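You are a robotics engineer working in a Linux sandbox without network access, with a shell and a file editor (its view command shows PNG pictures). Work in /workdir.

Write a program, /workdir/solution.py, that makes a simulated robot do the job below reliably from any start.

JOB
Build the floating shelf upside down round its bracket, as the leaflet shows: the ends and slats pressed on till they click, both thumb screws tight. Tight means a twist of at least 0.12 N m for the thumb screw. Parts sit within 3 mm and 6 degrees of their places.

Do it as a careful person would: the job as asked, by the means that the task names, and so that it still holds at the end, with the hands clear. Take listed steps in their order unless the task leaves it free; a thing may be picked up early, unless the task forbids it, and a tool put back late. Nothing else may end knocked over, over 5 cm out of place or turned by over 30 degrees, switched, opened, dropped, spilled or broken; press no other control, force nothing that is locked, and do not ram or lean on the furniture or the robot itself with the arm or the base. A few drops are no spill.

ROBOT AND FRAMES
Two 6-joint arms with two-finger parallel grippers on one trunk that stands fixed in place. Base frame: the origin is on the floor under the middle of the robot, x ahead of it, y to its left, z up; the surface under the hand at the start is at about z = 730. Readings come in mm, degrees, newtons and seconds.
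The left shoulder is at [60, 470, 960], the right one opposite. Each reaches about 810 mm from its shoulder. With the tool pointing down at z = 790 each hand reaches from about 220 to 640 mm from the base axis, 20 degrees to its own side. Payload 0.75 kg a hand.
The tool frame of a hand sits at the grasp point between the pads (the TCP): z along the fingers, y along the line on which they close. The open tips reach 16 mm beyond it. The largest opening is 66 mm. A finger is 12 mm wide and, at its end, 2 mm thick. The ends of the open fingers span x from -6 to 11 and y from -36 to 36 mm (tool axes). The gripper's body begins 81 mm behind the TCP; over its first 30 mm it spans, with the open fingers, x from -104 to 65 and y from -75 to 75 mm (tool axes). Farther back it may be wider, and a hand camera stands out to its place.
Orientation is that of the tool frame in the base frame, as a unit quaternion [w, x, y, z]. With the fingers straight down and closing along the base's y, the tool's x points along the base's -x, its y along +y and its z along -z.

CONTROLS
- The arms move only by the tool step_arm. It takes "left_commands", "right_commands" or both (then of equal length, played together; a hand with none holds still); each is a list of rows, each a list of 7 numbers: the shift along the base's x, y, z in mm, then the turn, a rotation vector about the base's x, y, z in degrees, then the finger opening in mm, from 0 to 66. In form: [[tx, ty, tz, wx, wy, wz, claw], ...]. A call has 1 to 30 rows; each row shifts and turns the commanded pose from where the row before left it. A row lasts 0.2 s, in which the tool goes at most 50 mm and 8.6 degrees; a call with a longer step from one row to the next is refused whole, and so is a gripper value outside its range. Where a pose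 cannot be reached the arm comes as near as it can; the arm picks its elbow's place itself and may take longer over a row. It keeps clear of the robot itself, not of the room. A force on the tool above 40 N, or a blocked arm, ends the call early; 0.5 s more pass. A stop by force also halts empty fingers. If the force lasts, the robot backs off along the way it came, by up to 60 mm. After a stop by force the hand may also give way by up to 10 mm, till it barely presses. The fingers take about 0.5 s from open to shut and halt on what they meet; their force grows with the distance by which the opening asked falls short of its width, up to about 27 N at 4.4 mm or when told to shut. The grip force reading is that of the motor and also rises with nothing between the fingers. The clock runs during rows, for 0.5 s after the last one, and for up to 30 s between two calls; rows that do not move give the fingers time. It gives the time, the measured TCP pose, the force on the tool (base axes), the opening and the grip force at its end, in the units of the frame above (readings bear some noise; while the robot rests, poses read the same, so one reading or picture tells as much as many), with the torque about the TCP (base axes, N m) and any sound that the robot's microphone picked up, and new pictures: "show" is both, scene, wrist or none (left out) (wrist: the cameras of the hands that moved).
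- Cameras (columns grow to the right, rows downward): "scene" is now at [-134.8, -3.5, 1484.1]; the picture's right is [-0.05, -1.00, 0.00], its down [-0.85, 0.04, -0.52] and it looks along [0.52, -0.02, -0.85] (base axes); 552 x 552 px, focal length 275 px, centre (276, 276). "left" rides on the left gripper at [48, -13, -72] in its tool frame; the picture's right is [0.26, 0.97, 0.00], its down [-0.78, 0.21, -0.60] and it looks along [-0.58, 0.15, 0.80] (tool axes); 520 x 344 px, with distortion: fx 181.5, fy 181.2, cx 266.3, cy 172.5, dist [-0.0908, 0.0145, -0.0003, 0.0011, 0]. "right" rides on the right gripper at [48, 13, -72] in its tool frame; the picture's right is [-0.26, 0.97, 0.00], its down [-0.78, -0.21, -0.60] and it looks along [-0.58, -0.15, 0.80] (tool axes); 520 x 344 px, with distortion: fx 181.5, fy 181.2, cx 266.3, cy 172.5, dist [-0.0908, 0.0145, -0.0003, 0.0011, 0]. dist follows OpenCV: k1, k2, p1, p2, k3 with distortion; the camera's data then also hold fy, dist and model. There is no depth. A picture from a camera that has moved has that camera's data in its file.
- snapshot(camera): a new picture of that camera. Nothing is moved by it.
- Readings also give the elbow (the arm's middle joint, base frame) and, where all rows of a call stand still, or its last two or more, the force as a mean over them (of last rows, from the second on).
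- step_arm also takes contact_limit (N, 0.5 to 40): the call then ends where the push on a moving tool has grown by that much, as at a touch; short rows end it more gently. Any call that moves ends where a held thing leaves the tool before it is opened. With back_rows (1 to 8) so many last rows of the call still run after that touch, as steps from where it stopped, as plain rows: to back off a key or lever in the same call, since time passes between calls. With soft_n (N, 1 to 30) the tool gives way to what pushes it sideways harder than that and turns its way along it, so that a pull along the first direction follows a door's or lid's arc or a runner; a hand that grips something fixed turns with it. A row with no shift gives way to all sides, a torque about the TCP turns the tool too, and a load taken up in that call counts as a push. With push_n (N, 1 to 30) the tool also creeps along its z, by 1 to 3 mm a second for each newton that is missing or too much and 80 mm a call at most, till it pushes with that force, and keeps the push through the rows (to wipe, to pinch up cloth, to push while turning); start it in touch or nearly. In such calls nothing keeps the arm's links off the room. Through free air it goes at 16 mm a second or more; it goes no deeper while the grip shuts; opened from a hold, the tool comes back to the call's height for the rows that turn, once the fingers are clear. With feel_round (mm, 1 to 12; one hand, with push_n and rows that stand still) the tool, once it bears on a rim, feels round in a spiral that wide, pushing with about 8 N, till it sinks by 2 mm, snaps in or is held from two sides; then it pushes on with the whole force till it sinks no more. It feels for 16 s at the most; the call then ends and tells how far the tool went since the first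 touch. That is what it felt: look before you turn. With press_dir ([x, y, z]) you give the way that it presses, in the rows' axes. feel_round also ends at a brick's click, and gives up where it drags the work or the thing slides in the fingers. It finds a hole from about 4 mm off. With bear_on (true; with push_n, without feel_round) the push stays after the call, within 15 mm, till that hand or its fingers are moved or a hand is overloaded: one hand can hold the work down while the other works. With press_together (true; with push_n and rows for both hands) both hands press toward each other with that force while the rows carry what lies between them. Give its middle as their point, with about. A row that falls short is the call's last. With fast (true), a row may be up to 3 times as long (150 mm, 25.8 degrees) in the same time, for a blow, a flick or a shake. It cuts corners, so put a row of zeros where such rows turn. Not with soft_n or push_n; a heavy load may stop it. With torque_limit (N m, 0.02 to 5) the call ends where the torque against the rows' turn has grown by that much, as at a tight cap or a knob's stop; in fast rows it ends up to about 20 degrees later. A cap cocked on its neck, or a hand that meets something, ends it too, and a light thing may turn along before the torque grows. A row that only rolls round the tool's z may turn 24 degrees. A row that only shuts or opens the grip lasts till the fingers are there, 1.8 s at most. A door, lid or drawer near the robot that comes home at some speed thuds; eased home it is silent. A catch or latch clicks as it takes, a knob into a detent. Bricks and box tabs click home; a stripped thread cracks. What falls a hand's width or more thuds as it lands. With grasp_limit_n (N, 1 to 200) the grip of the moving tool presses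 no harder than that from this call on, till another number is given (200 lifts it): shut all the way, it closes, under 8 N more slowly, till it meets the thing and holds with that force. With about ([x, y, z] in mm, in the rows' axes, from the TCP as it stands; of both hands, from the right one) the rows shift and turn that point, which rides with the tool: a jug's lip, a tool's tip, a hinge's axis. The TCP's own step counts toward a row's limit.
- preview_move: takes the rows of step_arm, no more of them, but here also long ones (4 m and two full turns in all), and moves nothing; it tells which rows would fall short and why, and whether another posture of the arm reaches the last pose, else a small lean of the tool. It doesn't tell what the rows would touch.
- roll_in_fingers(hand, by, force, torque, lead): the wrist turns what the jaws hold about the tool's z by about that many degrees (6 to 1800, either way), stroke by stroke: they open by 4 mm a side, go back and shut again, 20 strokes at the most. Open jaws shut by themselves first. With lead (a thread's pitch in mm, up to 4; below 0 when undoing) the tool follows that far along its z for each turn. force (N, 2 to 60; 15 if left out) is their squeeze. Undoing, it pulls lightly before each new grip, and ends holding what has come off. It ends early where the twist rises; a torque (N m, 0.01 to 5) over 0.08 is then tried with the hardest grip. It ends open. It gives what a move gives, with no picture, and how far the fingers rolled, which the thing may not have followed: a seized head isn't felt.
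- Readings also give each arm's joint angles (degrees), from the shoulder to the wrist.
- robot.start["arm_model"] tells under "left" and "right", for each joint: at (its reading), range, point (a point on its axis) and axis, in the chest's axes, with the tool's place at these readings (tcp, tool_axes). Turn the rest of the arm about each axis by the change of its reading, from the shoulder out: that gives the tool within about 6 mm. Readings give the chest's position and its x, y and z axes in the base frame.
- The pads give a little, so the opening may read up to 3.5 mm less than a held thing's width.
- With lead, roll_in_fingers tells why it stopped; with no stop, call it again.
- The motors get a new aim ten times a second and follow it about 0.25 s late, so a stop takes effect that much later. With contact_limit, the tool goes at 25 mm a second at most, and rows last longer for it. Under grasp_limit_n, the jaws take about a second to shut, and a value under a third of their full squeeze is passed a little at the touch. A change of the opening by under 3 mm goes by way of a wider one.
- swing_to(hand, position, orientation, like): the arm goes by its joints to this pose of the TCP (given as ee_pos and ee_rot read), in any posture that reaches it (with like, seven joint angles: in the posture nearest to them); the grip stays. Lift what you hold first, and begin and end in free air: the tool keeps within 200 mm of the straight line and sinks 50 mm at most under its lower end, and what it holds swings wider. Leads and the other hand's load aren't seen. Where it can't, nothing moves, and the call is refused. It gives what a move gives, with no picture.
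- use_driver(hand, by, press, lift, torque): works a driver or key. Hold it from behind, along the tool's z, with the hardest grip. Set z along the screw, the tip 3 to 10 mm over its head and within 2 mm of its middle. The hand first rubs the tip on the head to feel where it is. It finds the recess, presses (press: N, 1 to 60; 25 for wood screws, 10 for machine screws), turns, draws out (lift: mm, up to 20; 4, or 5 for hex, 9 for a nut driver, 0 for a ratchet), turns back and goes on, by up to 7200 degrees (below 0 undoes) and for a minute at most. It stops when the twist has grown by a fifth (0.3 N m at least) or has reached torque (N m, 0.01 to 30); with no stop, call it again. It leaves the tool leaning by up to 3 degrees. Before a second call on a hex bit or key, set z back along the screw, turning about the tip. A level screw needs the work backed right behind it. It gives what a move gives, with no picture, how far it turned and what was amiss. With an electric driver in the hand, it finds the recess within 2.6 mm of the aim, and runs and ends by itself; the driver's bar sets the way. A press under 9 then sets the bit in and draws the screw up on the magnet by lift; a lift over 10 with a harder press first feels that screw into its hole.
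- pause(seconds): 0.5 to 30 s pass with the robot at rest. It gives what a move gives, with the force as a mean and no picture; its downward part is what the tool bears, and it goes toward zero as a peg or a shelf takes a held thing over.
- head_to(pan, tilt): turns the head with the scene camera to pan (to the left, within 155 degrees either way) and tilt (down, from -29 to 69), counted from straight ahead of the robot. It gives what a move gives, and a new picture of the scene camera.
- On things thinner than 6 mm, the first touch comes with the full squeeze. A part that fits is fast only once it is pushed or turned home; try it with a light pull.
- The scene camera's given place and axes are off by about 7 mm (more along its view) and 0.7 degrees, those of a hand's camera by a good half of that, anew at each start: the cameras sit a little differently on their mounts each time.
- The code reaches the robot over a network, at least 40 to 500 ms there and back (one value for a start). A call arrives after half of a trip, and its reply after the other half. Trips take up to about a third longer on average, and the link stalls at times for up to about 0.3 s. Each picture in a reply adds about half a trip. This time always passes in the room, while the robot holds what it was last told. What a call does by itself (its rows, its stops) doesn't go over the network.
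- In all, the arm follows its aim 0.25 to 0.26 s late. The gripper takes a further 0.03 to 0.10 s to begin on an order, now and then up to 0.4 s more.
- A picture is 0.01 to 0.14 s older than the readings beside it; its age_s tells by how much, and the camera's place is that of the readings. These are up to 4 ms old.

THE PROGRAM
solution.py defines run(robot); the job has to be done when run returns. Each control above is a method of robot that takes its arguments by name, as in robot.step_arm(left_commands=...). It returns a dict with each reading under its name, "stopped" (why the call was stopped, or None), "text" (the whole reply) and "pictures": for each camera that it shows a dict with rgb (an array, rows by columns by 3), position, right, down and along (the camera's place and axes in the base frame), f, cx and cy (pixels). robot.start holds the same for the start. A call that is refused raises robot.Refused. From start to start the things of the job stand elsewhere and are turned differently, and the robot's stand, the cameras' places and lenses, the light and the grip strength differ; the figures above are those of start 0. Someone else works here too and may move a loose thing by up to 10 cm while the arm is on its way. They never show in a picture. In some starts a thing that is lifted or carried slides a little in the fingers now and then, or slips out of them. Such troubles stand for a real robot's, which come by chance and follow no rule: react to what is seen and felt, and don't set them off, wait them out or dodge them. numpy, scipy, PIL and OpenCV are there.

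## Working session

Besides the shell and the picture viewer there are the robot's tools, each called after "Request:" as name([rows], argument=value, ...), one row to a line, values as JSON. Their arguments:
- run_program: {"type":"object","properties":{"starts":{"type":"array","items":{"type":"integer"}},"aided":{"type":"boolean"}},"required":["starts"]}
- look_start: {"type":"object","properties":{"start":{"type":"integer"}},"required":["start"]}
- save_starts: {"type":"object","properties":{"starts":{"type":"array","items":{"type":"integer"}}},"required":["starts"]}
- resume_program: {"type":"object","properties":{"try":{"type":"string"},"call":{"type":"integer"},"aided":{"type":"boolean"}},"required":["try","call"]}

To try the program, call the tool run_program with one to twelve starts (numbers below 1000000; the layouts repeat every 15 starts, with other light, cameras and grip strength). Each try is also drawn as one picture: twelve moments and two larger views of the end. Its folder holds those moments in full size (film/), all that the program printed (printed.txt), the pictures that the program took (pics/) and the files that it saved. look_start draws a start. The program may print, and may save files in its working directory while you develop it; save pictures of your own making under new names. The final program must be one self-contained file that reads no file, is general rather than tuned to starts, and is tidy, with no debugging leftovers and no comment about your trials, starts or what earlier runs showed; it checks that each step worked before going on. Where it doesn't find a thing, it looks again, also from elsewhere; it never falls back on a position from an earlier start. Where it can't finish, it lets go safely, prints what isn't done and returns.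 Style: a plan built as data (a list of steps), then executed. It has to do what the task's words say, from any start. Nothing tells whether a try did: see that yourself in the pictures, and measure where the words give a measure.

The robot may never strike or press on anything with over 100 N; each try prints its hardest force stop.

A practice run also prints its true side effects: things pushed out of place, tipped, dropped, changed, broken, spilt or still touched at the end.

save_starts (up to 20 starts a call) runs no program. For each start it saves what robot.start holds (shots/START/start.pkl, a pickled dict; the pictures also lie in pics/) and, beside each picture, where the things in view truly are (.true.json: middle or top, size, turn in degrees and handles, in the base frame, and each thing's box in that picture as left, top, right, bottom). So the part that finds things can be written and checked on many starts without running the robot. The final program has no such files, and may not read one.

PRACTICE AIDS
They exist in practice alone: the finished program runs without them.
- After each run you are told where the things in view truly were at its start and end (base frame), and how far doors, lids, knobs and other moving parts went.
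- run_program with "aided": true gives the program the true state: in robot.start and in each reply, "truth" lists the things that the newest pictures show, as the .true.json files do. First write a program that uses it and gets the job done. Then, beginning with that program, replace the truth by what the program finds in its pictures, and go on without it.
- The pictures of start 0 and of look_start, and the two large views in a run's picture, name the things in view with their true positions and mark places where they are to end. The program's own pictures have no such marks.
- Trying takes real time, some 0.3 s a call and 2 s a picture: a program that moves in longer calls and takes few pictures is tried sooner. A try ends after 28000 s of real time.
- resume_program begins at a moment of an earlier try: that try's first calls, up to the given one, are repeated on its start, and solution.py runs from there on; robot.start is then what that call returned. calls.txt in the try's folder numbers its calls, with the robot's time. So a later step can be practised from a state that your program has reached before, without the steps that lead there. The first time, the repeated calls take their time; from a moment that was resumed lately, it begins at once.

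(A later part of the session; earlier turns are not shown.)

```bash
cd /workdir; wc -l src/*; ls dev; ls runs | tail -15; df -h . | tail -1
```

```text
   122 src/a_math.py
   126 src/b_shapes.py
    40 src/c_parts.py
   245 src/d_vision.py
    61 src/e_kinematics.py
   191 src/f_arm.py
   172 src/g_scene.py
   319 src/h_planning.py
   352 src/i1_finding.py
   136 src/i2_looking.py
   219 src/j_handling.py
   375 src/k_seating.py
   171 src/m_plan.py
  2529 total
base0.py
br.py
build.py
common.py
det.py
det2.py
dry.py
ed.py
fing0.py
fing1.py
fing2.py
geo0.py
geo1.py
geo2.py
geo3.py
hooks.py
id0.py
id1.py
k_a.pkl
k_b.pkl
kin0.py
kin1.py
kin2.py
kin3.py
lay.py
lib.py
mon.sh
mont.py
mounts.pkl
ov0.py
p004.pkl
q.py
show0.py
st.py
step.sh
sum.py
t.py
tum.py
v.sh
w.sh
x1.py
x10.py
x11.py
x12.py
x13.py
x14.py
x15.py
x16.py
x17.py
x18.py
x19.py
x2.py
x20.py
x21.py
x22.py
x23.py
x3.py
x4.py
x5.py
x6.py
x7.py
x8.py
x9.py
zs.py
040_start22
040_start23
040_start29
041_start32
041_start35
041_start36
041_start37
041_start38
041_start39
041_start40
041_start41
041_start42
041_start43
041_start44
041_start46
/dev/vda        252G  6.3G   75G   8% /
```

```bash
cd /workdir; cat src/a_math.py src/b_shapes.py src/c_parts.py
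```

```text
"""Builds the floating shelf upside down round its bracket.

Lengths are in mm and angles in degrees. A pose is a 4 x 4 matrix. Things are found by
fitting edge models to the pictures, and the same fits correct the arms' readings.
"""
import collections
import copy
import functools
import itertools
import re

import cv2
import numpy as np
from scipy.linalg import block_diag
from scipy.spatial import ConvexHull
from scipy.spatial.transform import Rotation

# ---------------------------------------------------------------- poses

X, Y, Z = np.eye(3)


def pose(rotation=None, place=(0, 0, 0)):
    result = np.eye(4)
    result[:3, 3] = place
    if rotation is not None:
        result[:3, :3] = rotation
    return result


def poses(rotations, places):
    """A stack of poses."""
    result = np.tile(np.eye(4), (len(places), 1, 1))
    result[:, :3, :3], result[:, :3, 3] = rotations.as_matrix(), places
    return result


def shift(x=0.0, y=0.0, z=0.0):
    return pose(None, (x, y, z))


def rotation_of(vector):
    """The rotation matrix of a rotation vector."""
    x, y, z = np.radians(vector)
    angle = np.sqrt(x * x + y * y + z * z) + 1e-12
    k = np.array([[0, -z, y], [z, 0, -x], [-y, x, 0]]) / angle
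    return np.eye(3) + np.sin(angle) * k + (1 - np.cos(angle)) * k @ k


def vector_of(matrix):
    return Rotation.from_matrix(matrix[:3, :3]).as_rotvec(degrees=True)


def turn(axis, angle):
    return pose(rotation_of(axis * angle))


def inverse(a):
    return pose(a[:3, :3].T, -a[:3, :3].T @ a[:3, 3])


def carry(a, points):
    return np.asarray(points, float) @ a[:3, :3].T + a[:3, 3]


def twist(step):
    return pose(rotation_of(step[3:]), step[:3])


def gap(a, b):
    """The shift and turn, in a's own axes, that lead from pose a to pose b."""
    step = inverse(a) @ b
    return np.r_[step[:3, 3], vector_of(step)]


def moved(a, step):
    """Pose a shifted along the base's axes."""
    return pose(None, step) @ a


def norm(v):
    return np.linalg.norm(v, axis=-1)


def unit(v):
    return v / (norm(v)[..., None] + 1e-12)


def heading(a):
    return np.degrees(np.arctan2(a[1, 0], a[0, 0]))


def tilt(a):
    """The angle between a pose's z axis and the vertical."""
    return np.degrees(np.arccos(a[..., 2, 2].clip(-1, 1)))


def between(a, b, share):
    """The pose at that share of the straight way from a to b."""
    return a @ twist(gap(a, b) * share)


def squared(matrix):
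    """The rotation nearest to a matrix."""
    u, _, v = np.linalg.svd(matrix)
    return u @ v


class Link:
    """A pose that a fit may change. A chain of links places a thing or a camera."""

    def __init__(self, value):
        self.value = np.array(value, float)


def end_of(chain):
    result = np.eye(4)
    for link in chain:
        result = result @ link.value
    return result


# ---------------------------------------------------------------- shapes

EDGE_STEP = 2.0


def corners(box):
    return np.array(list(itertools.product(box[0:2], box[2:4], box[4:6])), float)


def ring(x, y, z, radius, count=16):
    angles = np.arange(count) * 2 * np.pi / count
    return np.c_[x + radius * np.cos(angles), y + radius * np.sin(angles), np.full(count, z)]


def outline(points):
    return list(zip(points, np.roll(points, -1, 0)))


def carve(boxes, cuts):
    """The edges and the filled cells of a union of boxes less some other boxes."""
    every = np.array(list(boxes) + list(cuts), float)
    ticks = [np.unique(every[:, 2 * k:2 * k + 2]) for k in range(3)]
    middles = np.stack(np.meshgrid(*[(t[1:] + t[:-1]) / 2 for t in ticks], indexing="ij"), -1)
    inside = [((middles > box[::2]) & (middles < box[1::2])).all(-1) for box in every]
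    filled = np.any(inside[:len(boxes)], 0) & ~np.any(inside[len(boxes):], 0)
    edges = []
    for k in range(3):
        u, v = [axis for axis in range(3) if axis != k]
        cells = np.pad(np.moveaxis(filled, k, 2), 1).astype(int)
        creased = (cells[1:, 1:] + cells[:-1, 1:] + cells[1:, :-1] + cells[:-1, :-1]) % 2
        changes = np.diff(creased, axis=2)
        for (i, j, first), (_, _, last) in zip(np.argwhere(changes > 0), np.argwhere(changes < 0)):
            ends = np.zeros((2, 3))
            ends[:, u], ends[:, v], ends[:, k] = ticks[u][i], ticks[v][j], ticks[k][[first, last]]
            edges.append(ends)
    solids, left = [], filled.copy()
    while left.any():
        low = np.argwhere(left)[0]
        high = low + 1
        for k in range(3):
            while high[k] < filled.shape[k]:
                wider = high + np.eye(3, dtype=int)[k]
                if not filled[tuple(map(slice, low, wider))].all():
                    break
                high = wider
        left[tuple(map(slice, low, high))] = False
        solids.append([ticks[k][i] for k in range(3) for i in (low[k], high[k])])
    return edges, solids


class Shape:
    """Edges to look for, and convex solids that hide edges and stand in the way.

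    Boxes and cuts are (x0, x1, y0, y1, z0, z1), pins (x, y, radius, z0, z1), holes
    (x, y, z, radius), lines pairs of points and hulls lists of points.
    """

    def __init__(self, boxes=(), cuts=(), pins=(), holes=(), lines=(), hulls=()):
        edges, cells = carve(boxes, cuts) if boxes else ([], [])
        edges += list(lines)
        hulls = [np.array(hull, float) for hull in hulls] + [corners(cell) for cell in cells]
        for x, y, radius, low, high in pins:
            hulls.append(np.r_[ring(x, y, low, radius), ring(x, y, high, radius)])
            edges += outline(ring(x, y, low, radius)) + outline(ring(x, y, high, radius))
        for hole in holes:
            edges += outline(ring(*hole, 12))
        self.pins, self.edges, self.hulls = pins, np.array(edges, float).reshape(-1, 2, 3), hulls
        self.points, self.steps, self.owners = self.sample(self.edges)
        self.corners = np.concatenate(hulls)
        self.low, self.high = self.corners.min(0), self.corners.max(0)
        faces = [np.unique(ConvexHull(hull).equations.round(6), axis=0) for hull in hulls]
        most = max(map(len, faces))
        self.planes = np.array([np.resize(face, (most, 4)) for face in faces], np.float32)

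    def surround(self, margin):
        """A box that leaves a margin round the shape."""
        return Shape([np.c_[self.low - margin, self.high + margin].ravel()])

    @staticmethod
    def sample(edges):
        spans = edges[:, 1] - edges[:, 0]
        counts = np.maximum(1, np.round(norm(spans) / EDGE_STEP)).astype(int)
        which = np.repeat(np.arange(len(edges)), counts)
        place = np.arange(counts.sum()) - np.repeat(np.cumsum(counts) - counts, counts) + 0.5
        steps = (spans / counts[:, None])[which]
        return edges[which, 0] + steps * place[:, None], steps, which

    def marks(self, eye):
        """Points on the edges and on the pins' outlines as seen from eye, their steps and their edges."""
        if not self.pins:
            return self.points, self.steps, self.owners
        sides = []
        for x, y, radius, low, high in self.pins:
            away = eye[:2] - (x, y)
            spread = np.arccos(min(1.0, radius / (norm(away) + 1e-9)))
            for angle in np.arctan2(away[1], away[0]) + np.array([spread, -spread]):
                u, v = x + radius * np.cos(angle), y + radius * np.sin(angle)
                sides.append([(u, v, low), (u, v, high)])
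        points, steps, owners = self.sample(np.array(sides))
        return np.r_[self.points, points], np.r_[self.steps, steps], np.r_[self.owners, owners + len(self.edges)]

    def hides(self, eye, points, grow=-0.1):
        """Whether the shape lies between the eye and each of the points."""
        rays = points - eye + 1e-9
        first, second = (self.low - 2 - eye) / rays, (self.high + 2 - eye) / rays
        result = (np.minimum(first, second).max(1).clip(0) < np.maximum(first, second).min(1).clip(None, 1))
        if result.any():
            normals = self.planes[..., :3]
            start = normals @ eye.astype(np.float32) + self.planes[..., 3] - grow
            rate = np.tensordot(rays[result].astype(np.float32), normals, (1, 2))
            crossing = -start / np.where(rate == 0, 1e-9, rate)
            enter = np.where(rate < 0, crossing, 0).max(2).clip(0)
            leave = np.where(rate >= 0, crossing, 1).min(2).clip(None, 1)
            result[result] = (enter < leave).any(1)
        return result

    def clearance(self, points):
        """A lower bound of each point's distance from the shape, below zero inside it."""
        result = np.maximum(self.low - points, points - self.high).max(1)
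        near = result < 25
        if near.any():
            heights = np.tensordot(points[near].astype(np.float32), self.planes[..., :3], (1, 2))
            result[near] = (heights + self.planes[..., 3]).max(2).min(1)
        return result


# ---------------------------------------------------------------- the parts
# Each part's origin is the middle of its foot, with x along its length and z up. The panel,
# the bracket and the board have y along their length and x away from the robot.

TABLE_Z, BOARD_Z = 730.0, 739.0
BLOCK_DEPTH, THREAD_START, THREAD_END = 20.0, 14.0, 20.0
GROOVES, DOWELS, ARMS = (-60, 0, 60), (-163, 163), (-110, 110)

RAILS = [(-82, -72, -130, 130, 0, 8.5), (-115, -105, -388, -198, 0, 12), (105, 115, -388, -198, 0, 12)]
BOARD, STOCKED = (Shape([(-175, 175, -400, 400, -9, 0), *RAILS, *slats])
                  for slats in ([], [(-170, 170, y - 27.5, y + 27.5, 12, 18) for y in (-248, -338)]))
BLOCK_PLACE, BLOCK_HOLES = shift(144, 325), [(0, y, 24) for y in (-30, 30)]
BLOCK = Shape([(-16, 16, -60, 60, 0, 24)], holes=[(*at, 3.5) for at in BLOCK_HOLES])
PANEL = Shape([(-60, 60, -170, 170, 0, 10), (52, 60, -170, 170, 10, 48)],
              [(-52.4, 44.4, y - 6.35, y + 6.35, 5, 11) for y in GROOVES],
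              pins=[(x, y, 3, 10, 16) for x in (-39, 31) for y in DOWELS])
RIB = Shape([(-48, 48, -6, 6, 0, 37)], [(-6.5, 6.5, -7, 7, 21, 38)])
SPAR = Shape([(-150, 150, -6, 6, 0, 32)], [(x - 6.6, x + 6.6, -7, 7, -1, 17.7) for x in GROOVES]
             + [(x - 8.4, x + 8.4, -7, 7, 8.2, 25) for x in ARMS])
END = Shape([(-55.6, 55.6, -7, 7, 0, 32)], pins=[(x, 0, 3, 32, 36.5) for x in (-28, 28)])
BRACKET = Shape([(-50, -46, -152, 152, 0, 31)] + [(-46, 50, y - 7.5, y + 7.5, 8.5, 23.5) for y in ARMS],
                holes=[(-23.5, y, 23.5, 4.2) for y in ARMS])
SLAT = Shape([(-170, 170, -27.5, 27.5, 0, 6)], holes=[(x, 0, 6, 3.3) for x in DOWELS])
DRILLED = Shape([(-170, 170, -27.5, 27.5, 0, 6)],
                holes=[(x, 0, 6, 3.3) for x in DOWELS] + [(x, 0, 6, r) for x in ARMS for r in (3, 6.5)])
SCREW = Shape(pins=[(0, 0, 2.5, 0, 20), (0, 0, 11.2, 20, 31)])
KIT = [("panel", PANEL, 1), ("rib", RIB, 3), ("spar", SPAR, 1), ("end", END, 2), ("bracket", BRACKET, 1),
       ("plain slat", SLAT, 1), ("drilled slat", DRILLED, 1), ("thumb screw", SCREW, 2)]

# A finger's own axes are the tool's x, the tool's z, and outward from its pad.
FINGER = Shape(
    lines=[((-1.25, 16.35, 0), (-23.57, -45.66, 6.22)), ((-1.25, 16.0, 0.07), (8.3, 16.38, 0)),
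           ((8.38, 16.64, 1.87), (17.84, -29.73, 22.06))],
    hulls=[[(-1.2, 16, 0.1), (8.2, 16, 0.1), (-1.2, 16, 1.8), (8.2, 16, 1.8), (-26, -53, 7), (-26, -53, 16),
            (15, -38, 5.5), (20, -42, 26), (-12, -57, 27), (15, -57, 7)],
           np.r_[ring(21, -50, 7, 7.5, 8), ring(21, -50, 26, 7.5, 8)], corners((-16, 19.5, -82, -56, 7, 27))])


def finger_pose(side, opening):
    return pose(np.array([[1, 0, 0], [0, 0, side], [0, 1, 0]]), (0, side * opening / 2, 0))
```

```bash
cd /workdir; cat src/d_vision.py src/g_scene.py
```

```text
# ---------------------------------------------------------------- fitting edge models to pictures

MARK_SPACING = 4.0
EDGE_WORTH = 24.0


class Body:
    """A shape at the end of a chain of links."""

    def __init__(self, shape, chain, grow=-0.1):
        self.shape, self.chain, self.grow = shape, tuple(chain), grow

    @property
    def pose(self):
        return end_of(self.chain)


class View:
    """A picture, the chain of links that places its camera, and the bodies that it may show."""

    def __init__(self, picture, chain, bodies, fingers=()):
        self.rgb, self.chain, self.fingers = picture["rgb"], tuple(chain), list(fingers)
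        self.bodies = [*bodies, *fingers]
        self.focal = np.array([picture["f"], picture.get("fy", picture["f"])])
        self.centre = np.array([picture["cx"], picture["cy"]]) - 0.5
        self.dist = np.array(picture.get("dist", np.zeros(5)), float)
        self.size = np.array(self.rgb.shape[1::-1])
        self._slopes = None

    @property
    def pose(self):
        return end_of(self.chain)

    @property
    def slopes(self):
        """Colour gradients along x and y, and the brightness against which they count."""
        if self._slopes is None:
            image = cv2.GaussianBlur(self.rgb.astype(np.float32), (0, 0), 0.6)
            scale = 1 / (cv2.GaussianBlur(image.mean(2), (0, 0), 3) + 40)
            self._slopes = (cv2.Scharr(image, -1, 1, 0) / 32, cv2.Scharr(image, -1, 0, 1) / 32, scale)
        return self._slopes

    def project(self, local):
        """The pixels of points given in the camera's frame."""
        depth = np.maximum(local[..., 2], 1.0)
        x, y = local[..., 0] / depth, local[..., 1] / depth
        k1, k2, p1, p2, k3 = self.dist
        r2 = np.minimum(x * x + y * y, 6)
        gain = 1 + r2 * (k1 + r2 * (k2 + r2 * k3))
        return np.stack([x * gain + 2 * p1 * x * y + p2 * (r2 + 2 * x * x),
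                         y * gain + p1 * (r2 + 2 * y * y) + 2 * p2 * x * y], -1) * self.focal + self.centre

    def pixels(self, points):
        return self.project(carry(inverse(self.pose), points))

    def rays(self, pixels):
        """The directions, in the base frame, in which these pixels look."""
        matrix = np.array([[self.focal[0], 0, self.centre[0]], [0, self.focal[1], self.centre[1]], [0, 0, 1]])
        flat = cv2.undistortPoints(np.array(pixels, float).reshape(-1, 1, 2), matrix, self.dist)[:, 0]
        return unit(np.c_[flat, np.ones(len(flat))]) @ self.pose[:3, :3].T

    def sees(self, points, own=None, border=3):
        """Whether each point is in the picture with no body in front of it."""
        camera = self.pose
        local = carry(inverse(camera), points)
        pixels = self.project(local)
        seen = (local[:, 2] > 12) & (pixels > border).all(1) & (pixels < self.size - 1 - border).all(1)
        for body in self.bodies:
            if seen.any():
                back = inverse(body.pose)
                grow = -0.1 if body is own else body.grow
                seen[seen] = ~body.shape.hides(carry(back, camera[:3, 3]), carry(back, points[seen]), grow)
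        return seen

    def profiles(self, pixels, normals, reach):
        """How strongly an edge runs across each normal, at each pixel's distance along it."""
        along_x, along_y, scale = self.slopes
        offsets = np.arange(-reach, reach + 1, dtype=np.float32)
        line = (pixels[:, None] + normals[:, None] * offsets[:, None]).astype(np.float32)
        tangent = (normals[:, None, ::-1] * (-1, 1)).astype(np.float32)
        grids = [line + tangent * side for side in (-1.5, 0, 1.5)]
        gx = sum(cv2.remap(along_x, grid, None, cv2.INTER_LINEAR) for grid in grids) / 3
        gy = sum(cv2.remap(along_y, grid, None, cv2.INTER_LINEAR) for grid in grids) / 3
        nx, ny = normals[:, None, :1], normals[:, None, 1:]
        across, along = norm(gx * nx + gy * ny), norm(gy * nx - gx * ny)
        return np.maximum(across - 0.7 * along, 0), cv2.remap(scale, line, None, cv2.INTER_LINEAR)


class Marks:
    """The points on a body's edges that a view should show, and the edges found near them."""

    def __init__(self, view, body, reach, spacing=MARK_SPACING):
        self.view, self.body = view, body
        place, camera = body.pose, view.pose
        points, steps, owners = body.shape.marks(carry(inverse(place), camera[:3, 3]))
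        relative = inverse(camera) @ place
        ends = [view.project(carry(relative, points + steps * side)) for side in (-0.5, 0.5)]
        run = ends[1] - ends[0]
        keep = np.diff(np.floor(np.cumsum(np.minimum(norm(run), spacing)) / spacing + 1e-6), prepend=0) > 0
        keep[keep] = view.sees(carry(place, points[keep]), body)
        self.points, self.count, self.reach = points[keep], int(keep.sum()), reach
        if not self.count:
            return
        # The marks of one edge err together, so a long edge counts for little more than a short one.
        self.weights = 1 / (1 + np.bincount(owners[keep])[owners[keep]] * spacing / EDGE_WORTH)
        self.pixels = view.project(carry(relative, self.points))
        self.normals = unit(run[keep][:, ::-1] * (-1, 1))
        power, scale = view.profiles(self.pixels, self.normals, reach + 1)
        before, middle, after = power[:, :-2], power[:, 1:-1], power[:, 2:]
        peak = (middle > before) & (middle >= after)
        self.offsets = np.arange(-reach, reach + 1) + peak * (after - before) / (
            2 * np.maximum(2 * middle - before - after, 1e-6))
        contrast = (middle * scale[:, 1:-1]) ** 2
        self.strength = peak * contrast / (contrast + 0.045 ** 2)

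    def linearise(self, columns):
        """Each mark's shift along its normal so far, and its rate for each free link."""
        camera = self.view.pose
        world = carry(self.body.pose, self.points)
        local = carry(inverse(camera), world)
        here = self.view.project(local)
        slope = np.stack([((self.view.project(local + 0.01 * axis) - here) * self.normals).sum(1)
                          for axis in (X, Y, Z)], 1) * 100 @ camera[:3, :3].T
        rates = np.zeros((self.count, 6 * len(columns)))
        for chain, sign in ((self.body.chain, 1), (self.view.chain, -1)):
            frame = np.eye(4)
            for link in chain:
                frame = frame @ link.value
                if link in columns:
                    pull = slope @ frame[:3, :3]
                    lever = np.radians(np.cross(carry(inverse(frame), world), pull))
                    rates[:, 6 * columns[link]:6 * columns[link] + 6] += sign * np.c_[pull, lever]
        return ((here - self.pixels) * self.normals).sum(1), rates

    def match(self, position, blur):
        """The miss to the likeliest edge for each mark, and the trust in it."""
        misses = self.offsets - position[:, None]
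        weights = self.strength * np.exp(-0.5 * (misses / blur) ** 2)
        rows, best = np.arange(self.count), weights.argmax(1)
        return misses[rows, best], weights[rows, best] / (weights.sum(1) + 0.3)


def gather(views, bodies, reach, spacing=MARK_SPACING):
    found = [Marks(view, body, reach, spacing) for view in views for body in view.bodies
             if bodies is None or body in bodies]
    return [marks for marks in found if marks.count]


def agreement(views, *bodies):
    """The share of some bodies' visible edge marks that lie on edges, and their number."""
    found = gather(views, bodies, 2)
    hits = sum((marks.strength * np.exp(-0.5 * (marks.offsets / 1.2) ** 4)).max(1) @ marks.weights for marks in found)
    return hits / (sum(marks.weights.sum() for marks in found) + 1e-9), sum(marks.count for marks in found)


def as_matrix(spread):
    """A spread is six standard deviations, or a matrix whose columns are the likely steps."""
    spread = np.array(spread, float)
    return spread if spread.ndim == 2 else np.diag(spread)[:, spread > 0]


def seen_from(frame, spread):
    """A spread that is given in the axes of a frame, in those of the frame's parent."""
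    axes = frame[:3, :3]
    lever = np.radians(np.cross(frame[:3, 3], axes.T).T)
    return np.block([[axes, lever], [np.zeros((3, 3)), axes]]) @ as_matrix(spread)


class Fit:
    """Moves the links of spreads (link: its spread) to where the bodies' edges fit the views."""

    def __init__(self, views, bodies, spreads):
        self.views, self.bodies = views, bodies
        self.columns = {link: k for k, link in enumerate(spreads)}
        self.priors = {link: link.value for link in spreads}
        self.scale = block_diag(*map(as_matrix, spreads.values()))
        self.guess = np.zeros(self.scale.shape[1])
        self.covariance = np.eye(len(self.guess))

    def adopt(self, guess):
        self.guess = guess
        for link, step in zip(self.columns, (self.scale @ guess).reshape(-1, 6)):
            link.value = self.priors[link] @ twist(step)

    def undo(self):
        self.adopt(np.zeros(len(self.guess)))

    def doubt(self, link):
        """The covariance that is left for a link."""
        scale = self.scale[6 * self.columns[link]:][:6]
        return scale @ self.covariance @ scale.T

    def seek(self, links=None, bodies=None, rounds=7, tries=1200):
        """A random search that narrows down from round to round, for some links by some bodies."""
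        bodies = bodies or self.bodies
        found = gather(self.views, bodies, 1, 6)
        if not found:
            return self
        chosen = np.repeat([link in (links or self.columns) for link in self.columns], 6)
        chosen = np.eye(len(self.guess))[:, self.scale[chosen].any(0)]
        rates = np.concatenate([marks.linearise(self.columns)[1] for marks in found]) @ self.scale @ chosen
        reach = int(np.clip(3 * np.percentile(norm(rates), 80), 4, 45))
        peaks = np.zeros((len(rates), 4 * reach + 5), np.float32)
        row = 0
        for marks in gather(self.views, bodies, reach, 6):
            cells = np.round(2 * (marks.offsets + reach + 1)).astype(int)
            np.add.at(peaks, (row + np.arange(marks.count)[:, None], cells), marks.strength)
            row += marks.count
        keep = np.unique(np.linspace(0, len(rates) - 1, 500).astype(int))
        rates, peaks = rates[keep].astype(np.float32), peaks[keep]
        weights = np.concatenate([marks.weights for marks in found]).astype(np.float32)
        total, weights = weights.sum(), weights[keep] / weights[keep].sum()
        starts, free = np.arange(len(peaks)) * peaks.shape[1], chosen.shape[1]
        random = np.random.default_rng(0)
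        guesses = np.r_[np.zeros((1, free)), random.normal(size=(3 * tries, free)) * 1.2]
        for blur in np.geomspace(max(reach / 9, 1.2), 0.9, rounds):
            kernel = cv2.getGaussianKernel(2 * int(6 * blur) + 1, 2 * blur).astype(np.float32)
            field = cv2.filter2D(peaks, -1, kernel.T / kernel.max(), borderType=cv2.BORDER_CONSTANT)
            field = field / (1 + 0.5 * field)
            field -= 0.6 * cv2.blur(field, (int(16 * blur) | 1, 1))
            cells = (2 * (guesses.astype(np.float32) @ rates.T + reach + 1) + 0.5).astype(int)
            scores = field.ravel()[cells.clip(0, peaks.shape[1] - 1) + starts] @ weights
            elite = guesses[np.argsort(((guesses + self.guess @ chosen) ** 2).sum(1) / (3 * total) - scores)[:tries // 20]]
            spread = np.linalg.inv(rates.T * weights @ rates / (0.6 * blur) ** 2 + 4 * np.eye(free))
            steps = random.normal(size=(tries, free)) @ np.linalg.cholesky(spread).T
            guesses = np.r_[elite, elite[(random.random(tries) ** 2 * len(elite)).astype(int)] + steps]
        self.adopt(self.guess + chosen @ elite[0])
        return self

    def refine(self, blurs=(1.3, 0.8)):
        """Least squares on the edges nearest the marks."""
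        for blur in blurs:
            found = gather(self.views, self.bodies, int(2.5 * blur + 1.5))
            for _ in range(3):
                normal, pull = np.eye(len(self.guess)), -self.guess
                for marks in found:
                    position, rates = marks.linearise(self.columns)
                    rates = rates @ self.scale
                    miss, trust = marks.match(position, blur)
                    trust = 2 * trust * marks.weights / max(blur, 0.8) ** 2
                    normal += rates.T @ (rates * trust[:, None])
                    pull += rates.T @ (miss * trust)
                self.adopt(self.guess + np.linalg.solve(normal, pull))
        self.covariance = np.linalg.inv(normal)
        return self
# ---------------------------------------------------------------- what is known about the bench

MOUNT_SPREAD = (2, 2, 7, 0.4, 0.4, 0.4)
PINCH = shift(3.5, 0, 10)


class Part:
    """A part that lies on the bench (on nothing), is held (on an arm) or rides on the panel.

    While it is held it has a grasp, and a refuge where it can be left. Once it is seen to sit in its
    place it has a seat, and once it has clicked or is tight it is fast.
    """

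    grow = -0.1

    def __init__(self, name, shape, place=np.eye(4)):
        self.name, self.shape, self.link, self.on = name, shape, Link(place), None
        self.grasp, self.refuge = None, None
        self.found, self.seat, self.fast, self.turned, self.absences = False, None, False, False, 0

    @property
    def chain(self):
        return (self.link,) if self.on is None else (self.on.link, self.link)

    @property
    def pose(self):
        return end_of(self.chain)

    @property
    def middle(self):
        return carry(self.pose, (self.shape.low + self.shape.high) / 2)

    @property
    def length(self):
        return self.pose[:3, np.argmax(self.shape.high - self.shape.low)]

    def put(self, place, on=None):
        self.on, self.found, self.absences = on, True, 0
        self.link.value = place if on is None else inverse(on.link.value) @ place

    def lose(self):
        """Keeps the pose only as the place from which to search."""
        self.put(self.pose)
        self.found, self.seat, self.fast = False, None, False

    def level_spread(self, side, angle, height=0.0, lean=0.0):
        """A spread in the plane of the bench."""
        return seen_from(inverse(self.pose) @ shift(*self.middle), (side, side, height, lean, lean, angle))

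    def loose_spread(self, size):
        """A spread for a part that is not held. A screw may lean any way."""
        return self.level_spread(size, size, 0.4 * size, 0.4 * size) if self.shape is SCREW else self.level_spread(size, size)

    def held_spread(self, size):
        """A spread between the fingers, where a part slides and swings more than it twists."""
        spread = np.array([size, 0.2, size, 0.4 + self.grasp.droop * size, 1.5 * size, 0.4])
        return seen_from(inverse(self.link.value) @ PINCH, spread)

    def square_to_pads(self, share=1.0):
        """Takes a held part to lie flat and in the middle between the pads."""
        now, meant = inverse(self.link.value) @ PINCH, self.grasp.pose @ PINCH
        closing = meant[:3, 1]
        swing = np.degrees(np.cross(now[:3, 1], closing)) * (0 if self.grasp.droop else share)
        place = now[:3, 3] + closing * (closing @ (meant - now)[:3, 3]) * share
        self.link.value = PINCH @ inverse(pose(rotation_of(swing) @ now[:3, :3], place))


def fingers_of(arm):
    return [Body(FINGER, [arm.link, Link(finger_pose(side, arm.width))], 1.0) for side in (-1, 1)]


class Bench:
    """The arms, the board and the parts."""

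    def __init__(self, robot):
        self.robot, self.random, self.surveyed, self.target = robot, np.random.default_rng(0), False, None
        self.kit = [Part(name, shape) for name, shape, count in KIT for _ in range(count)]
        self.board, self.panel = Part("board", BOARD), self.kit[0]
        self.left, self.right = self.arms = [Arm(robot, hand) for hand in SIDES]
        self.left.other, self.right.other = self.right, self.left
        self.leg, self.failed_legs, self.searches, self.tries = None, [], 0, collections.Counter()

    @property
    def trunk(self):
        """The pose of the robot's own stand, as the arms' errors put it."""
        left, right = (arm.errors[6:9] for arm in self.arms)
        return shift(*(left + right) / 2) @ turn(Z, np.degrees((right - left)[0] / 940))

    @property
    def parts(self):
        return [part for part in self.kit if part.found and (self.panel.found or part.on is not self.panel)]

    @property
    def bodies(self):
        return [self.board, *self.parts] if self.board.found else []

    def missing(self, name=None):
        return [part for part in self.kit if not part.found and name in (None, part.name)]

    def loose(self, name=None):
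        """The parts that are still to be taken."""
        return [part for part in self.parts if part is not self.panel and part.seat is None
                and not isinstance(part.on, Arm) and name in (None, part.name)]

    def part_in(self, seat):
        return next((part for part in self.kit if part.seat is seat), None)

    def view(self, arm):
        picture = self.robot.snapshot(camera=arm.hand)["pictures"][arm.hand]
        fingers = fingers_of(arm) + (fingers_of(arm.other) if arm.other.held else [])
        return View(picture, [arm.link, arm.mount], self.bodies, fingers)

    def calibrate_camera(self, arm):
        """Finds where the camera sits on the hand, from the edges of the fingers."""
        views = []
        for opening in (10, 30, FULL_OPENING):
            arm.grip(opening)
            views.append(self.view(arm))
            views[-1].bodies = views[-1].fingers
        Fit(views, None, {arm.mount: MOUNT_SPREAD}).seek().refine((2.0, 1.3, 0.8))

    def look(self, arm, sought=None, view=None):
        """Corrects the arm and the parts by a new picture. Sought parts (part: spread) may be far off."""
        view, sought = view or self.view(arm), sought or {}
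        spreads = {arm.link: arm.spread()}
        spreads.update({part.link: part.level_spread(0.5, 0.4) for part in self.parts if part.on is None})
        spreads.update({part.link: spread for part, spread in sought.items()})
        if arm.held:
            self.check_hold(view, arm.held)
        fit = Fit([view], [body for body in self.bodies if body is not arm.held], spreads)
        if norm(spreads[arm.link][3:]).max() > 0.4:
            fit.seek([arm.link], [body for body in fit.bodies if body not in sought])
        for part in sought:
            fit.seek([part.link], [body for body in self.bodies if part.link in body.chain])
        arm.learn(fit.refine().doubt(arm.link))
        self.count_absences(view)
        return view

    def count_absences(self, view):
        """Counts for each loose part the pictures in a row that should show it well and do not."""
        for part in self.loose():
            if norm(part.middle - view.pose[:3, 3]) < 300:
                share, count = agreement([view], part)
                if count > 0.15 * len(part.shape.points):
                    part.absences = 0 if share > 0.42 else part.absences + (share < 0.3)

    @staticmethod
    def check_hold(view, part):
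        """Follows a part in the fingers, and takes it to have slid only if that fits clearly better."""
        part.square_to_pads(0.5)
        before = part.link.value
        Fit([view], [part], {part.link: part.held_spread(0.25)}).refine()
        kept, (score, count) = part.link.value, agreement([view], part)
        part.link.value = before
        Fit([view], [part], {part.link: part.held_spread(2.5)}).seek()
        Fit([view], [part], {part.link: part.held_spread(0.4)}).refine()
        if agreement([view], part)[0] < score + max(0.05, 5 / (count + 1)):
            part.link.value = kept

    def check(self, arm, part, size=1.3):
        """Looks at a part, and takes it to have been pushed far only if that fits clearly better."""
        view = self.look(arm, {part: part.loose_spread(size)})
        kept, score = part.link.value, agreement([view], part)[0]
        Fit([view], [part], {part.link: part.level_spread(9, 3)}).seek().refine()
        if agreement([view], part)[0] < score + 0.06:
            part.link.value = kept
        else:
            view = self.look(arm, {part: part.loose_spread(1.3)})
        share, count = agreement([view], part)
        if share < 0.36 and count > 0.1 * len(part.shape.points):
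            part.lose()
            raise Trouble(f"the {part.name} is not where it was")
```

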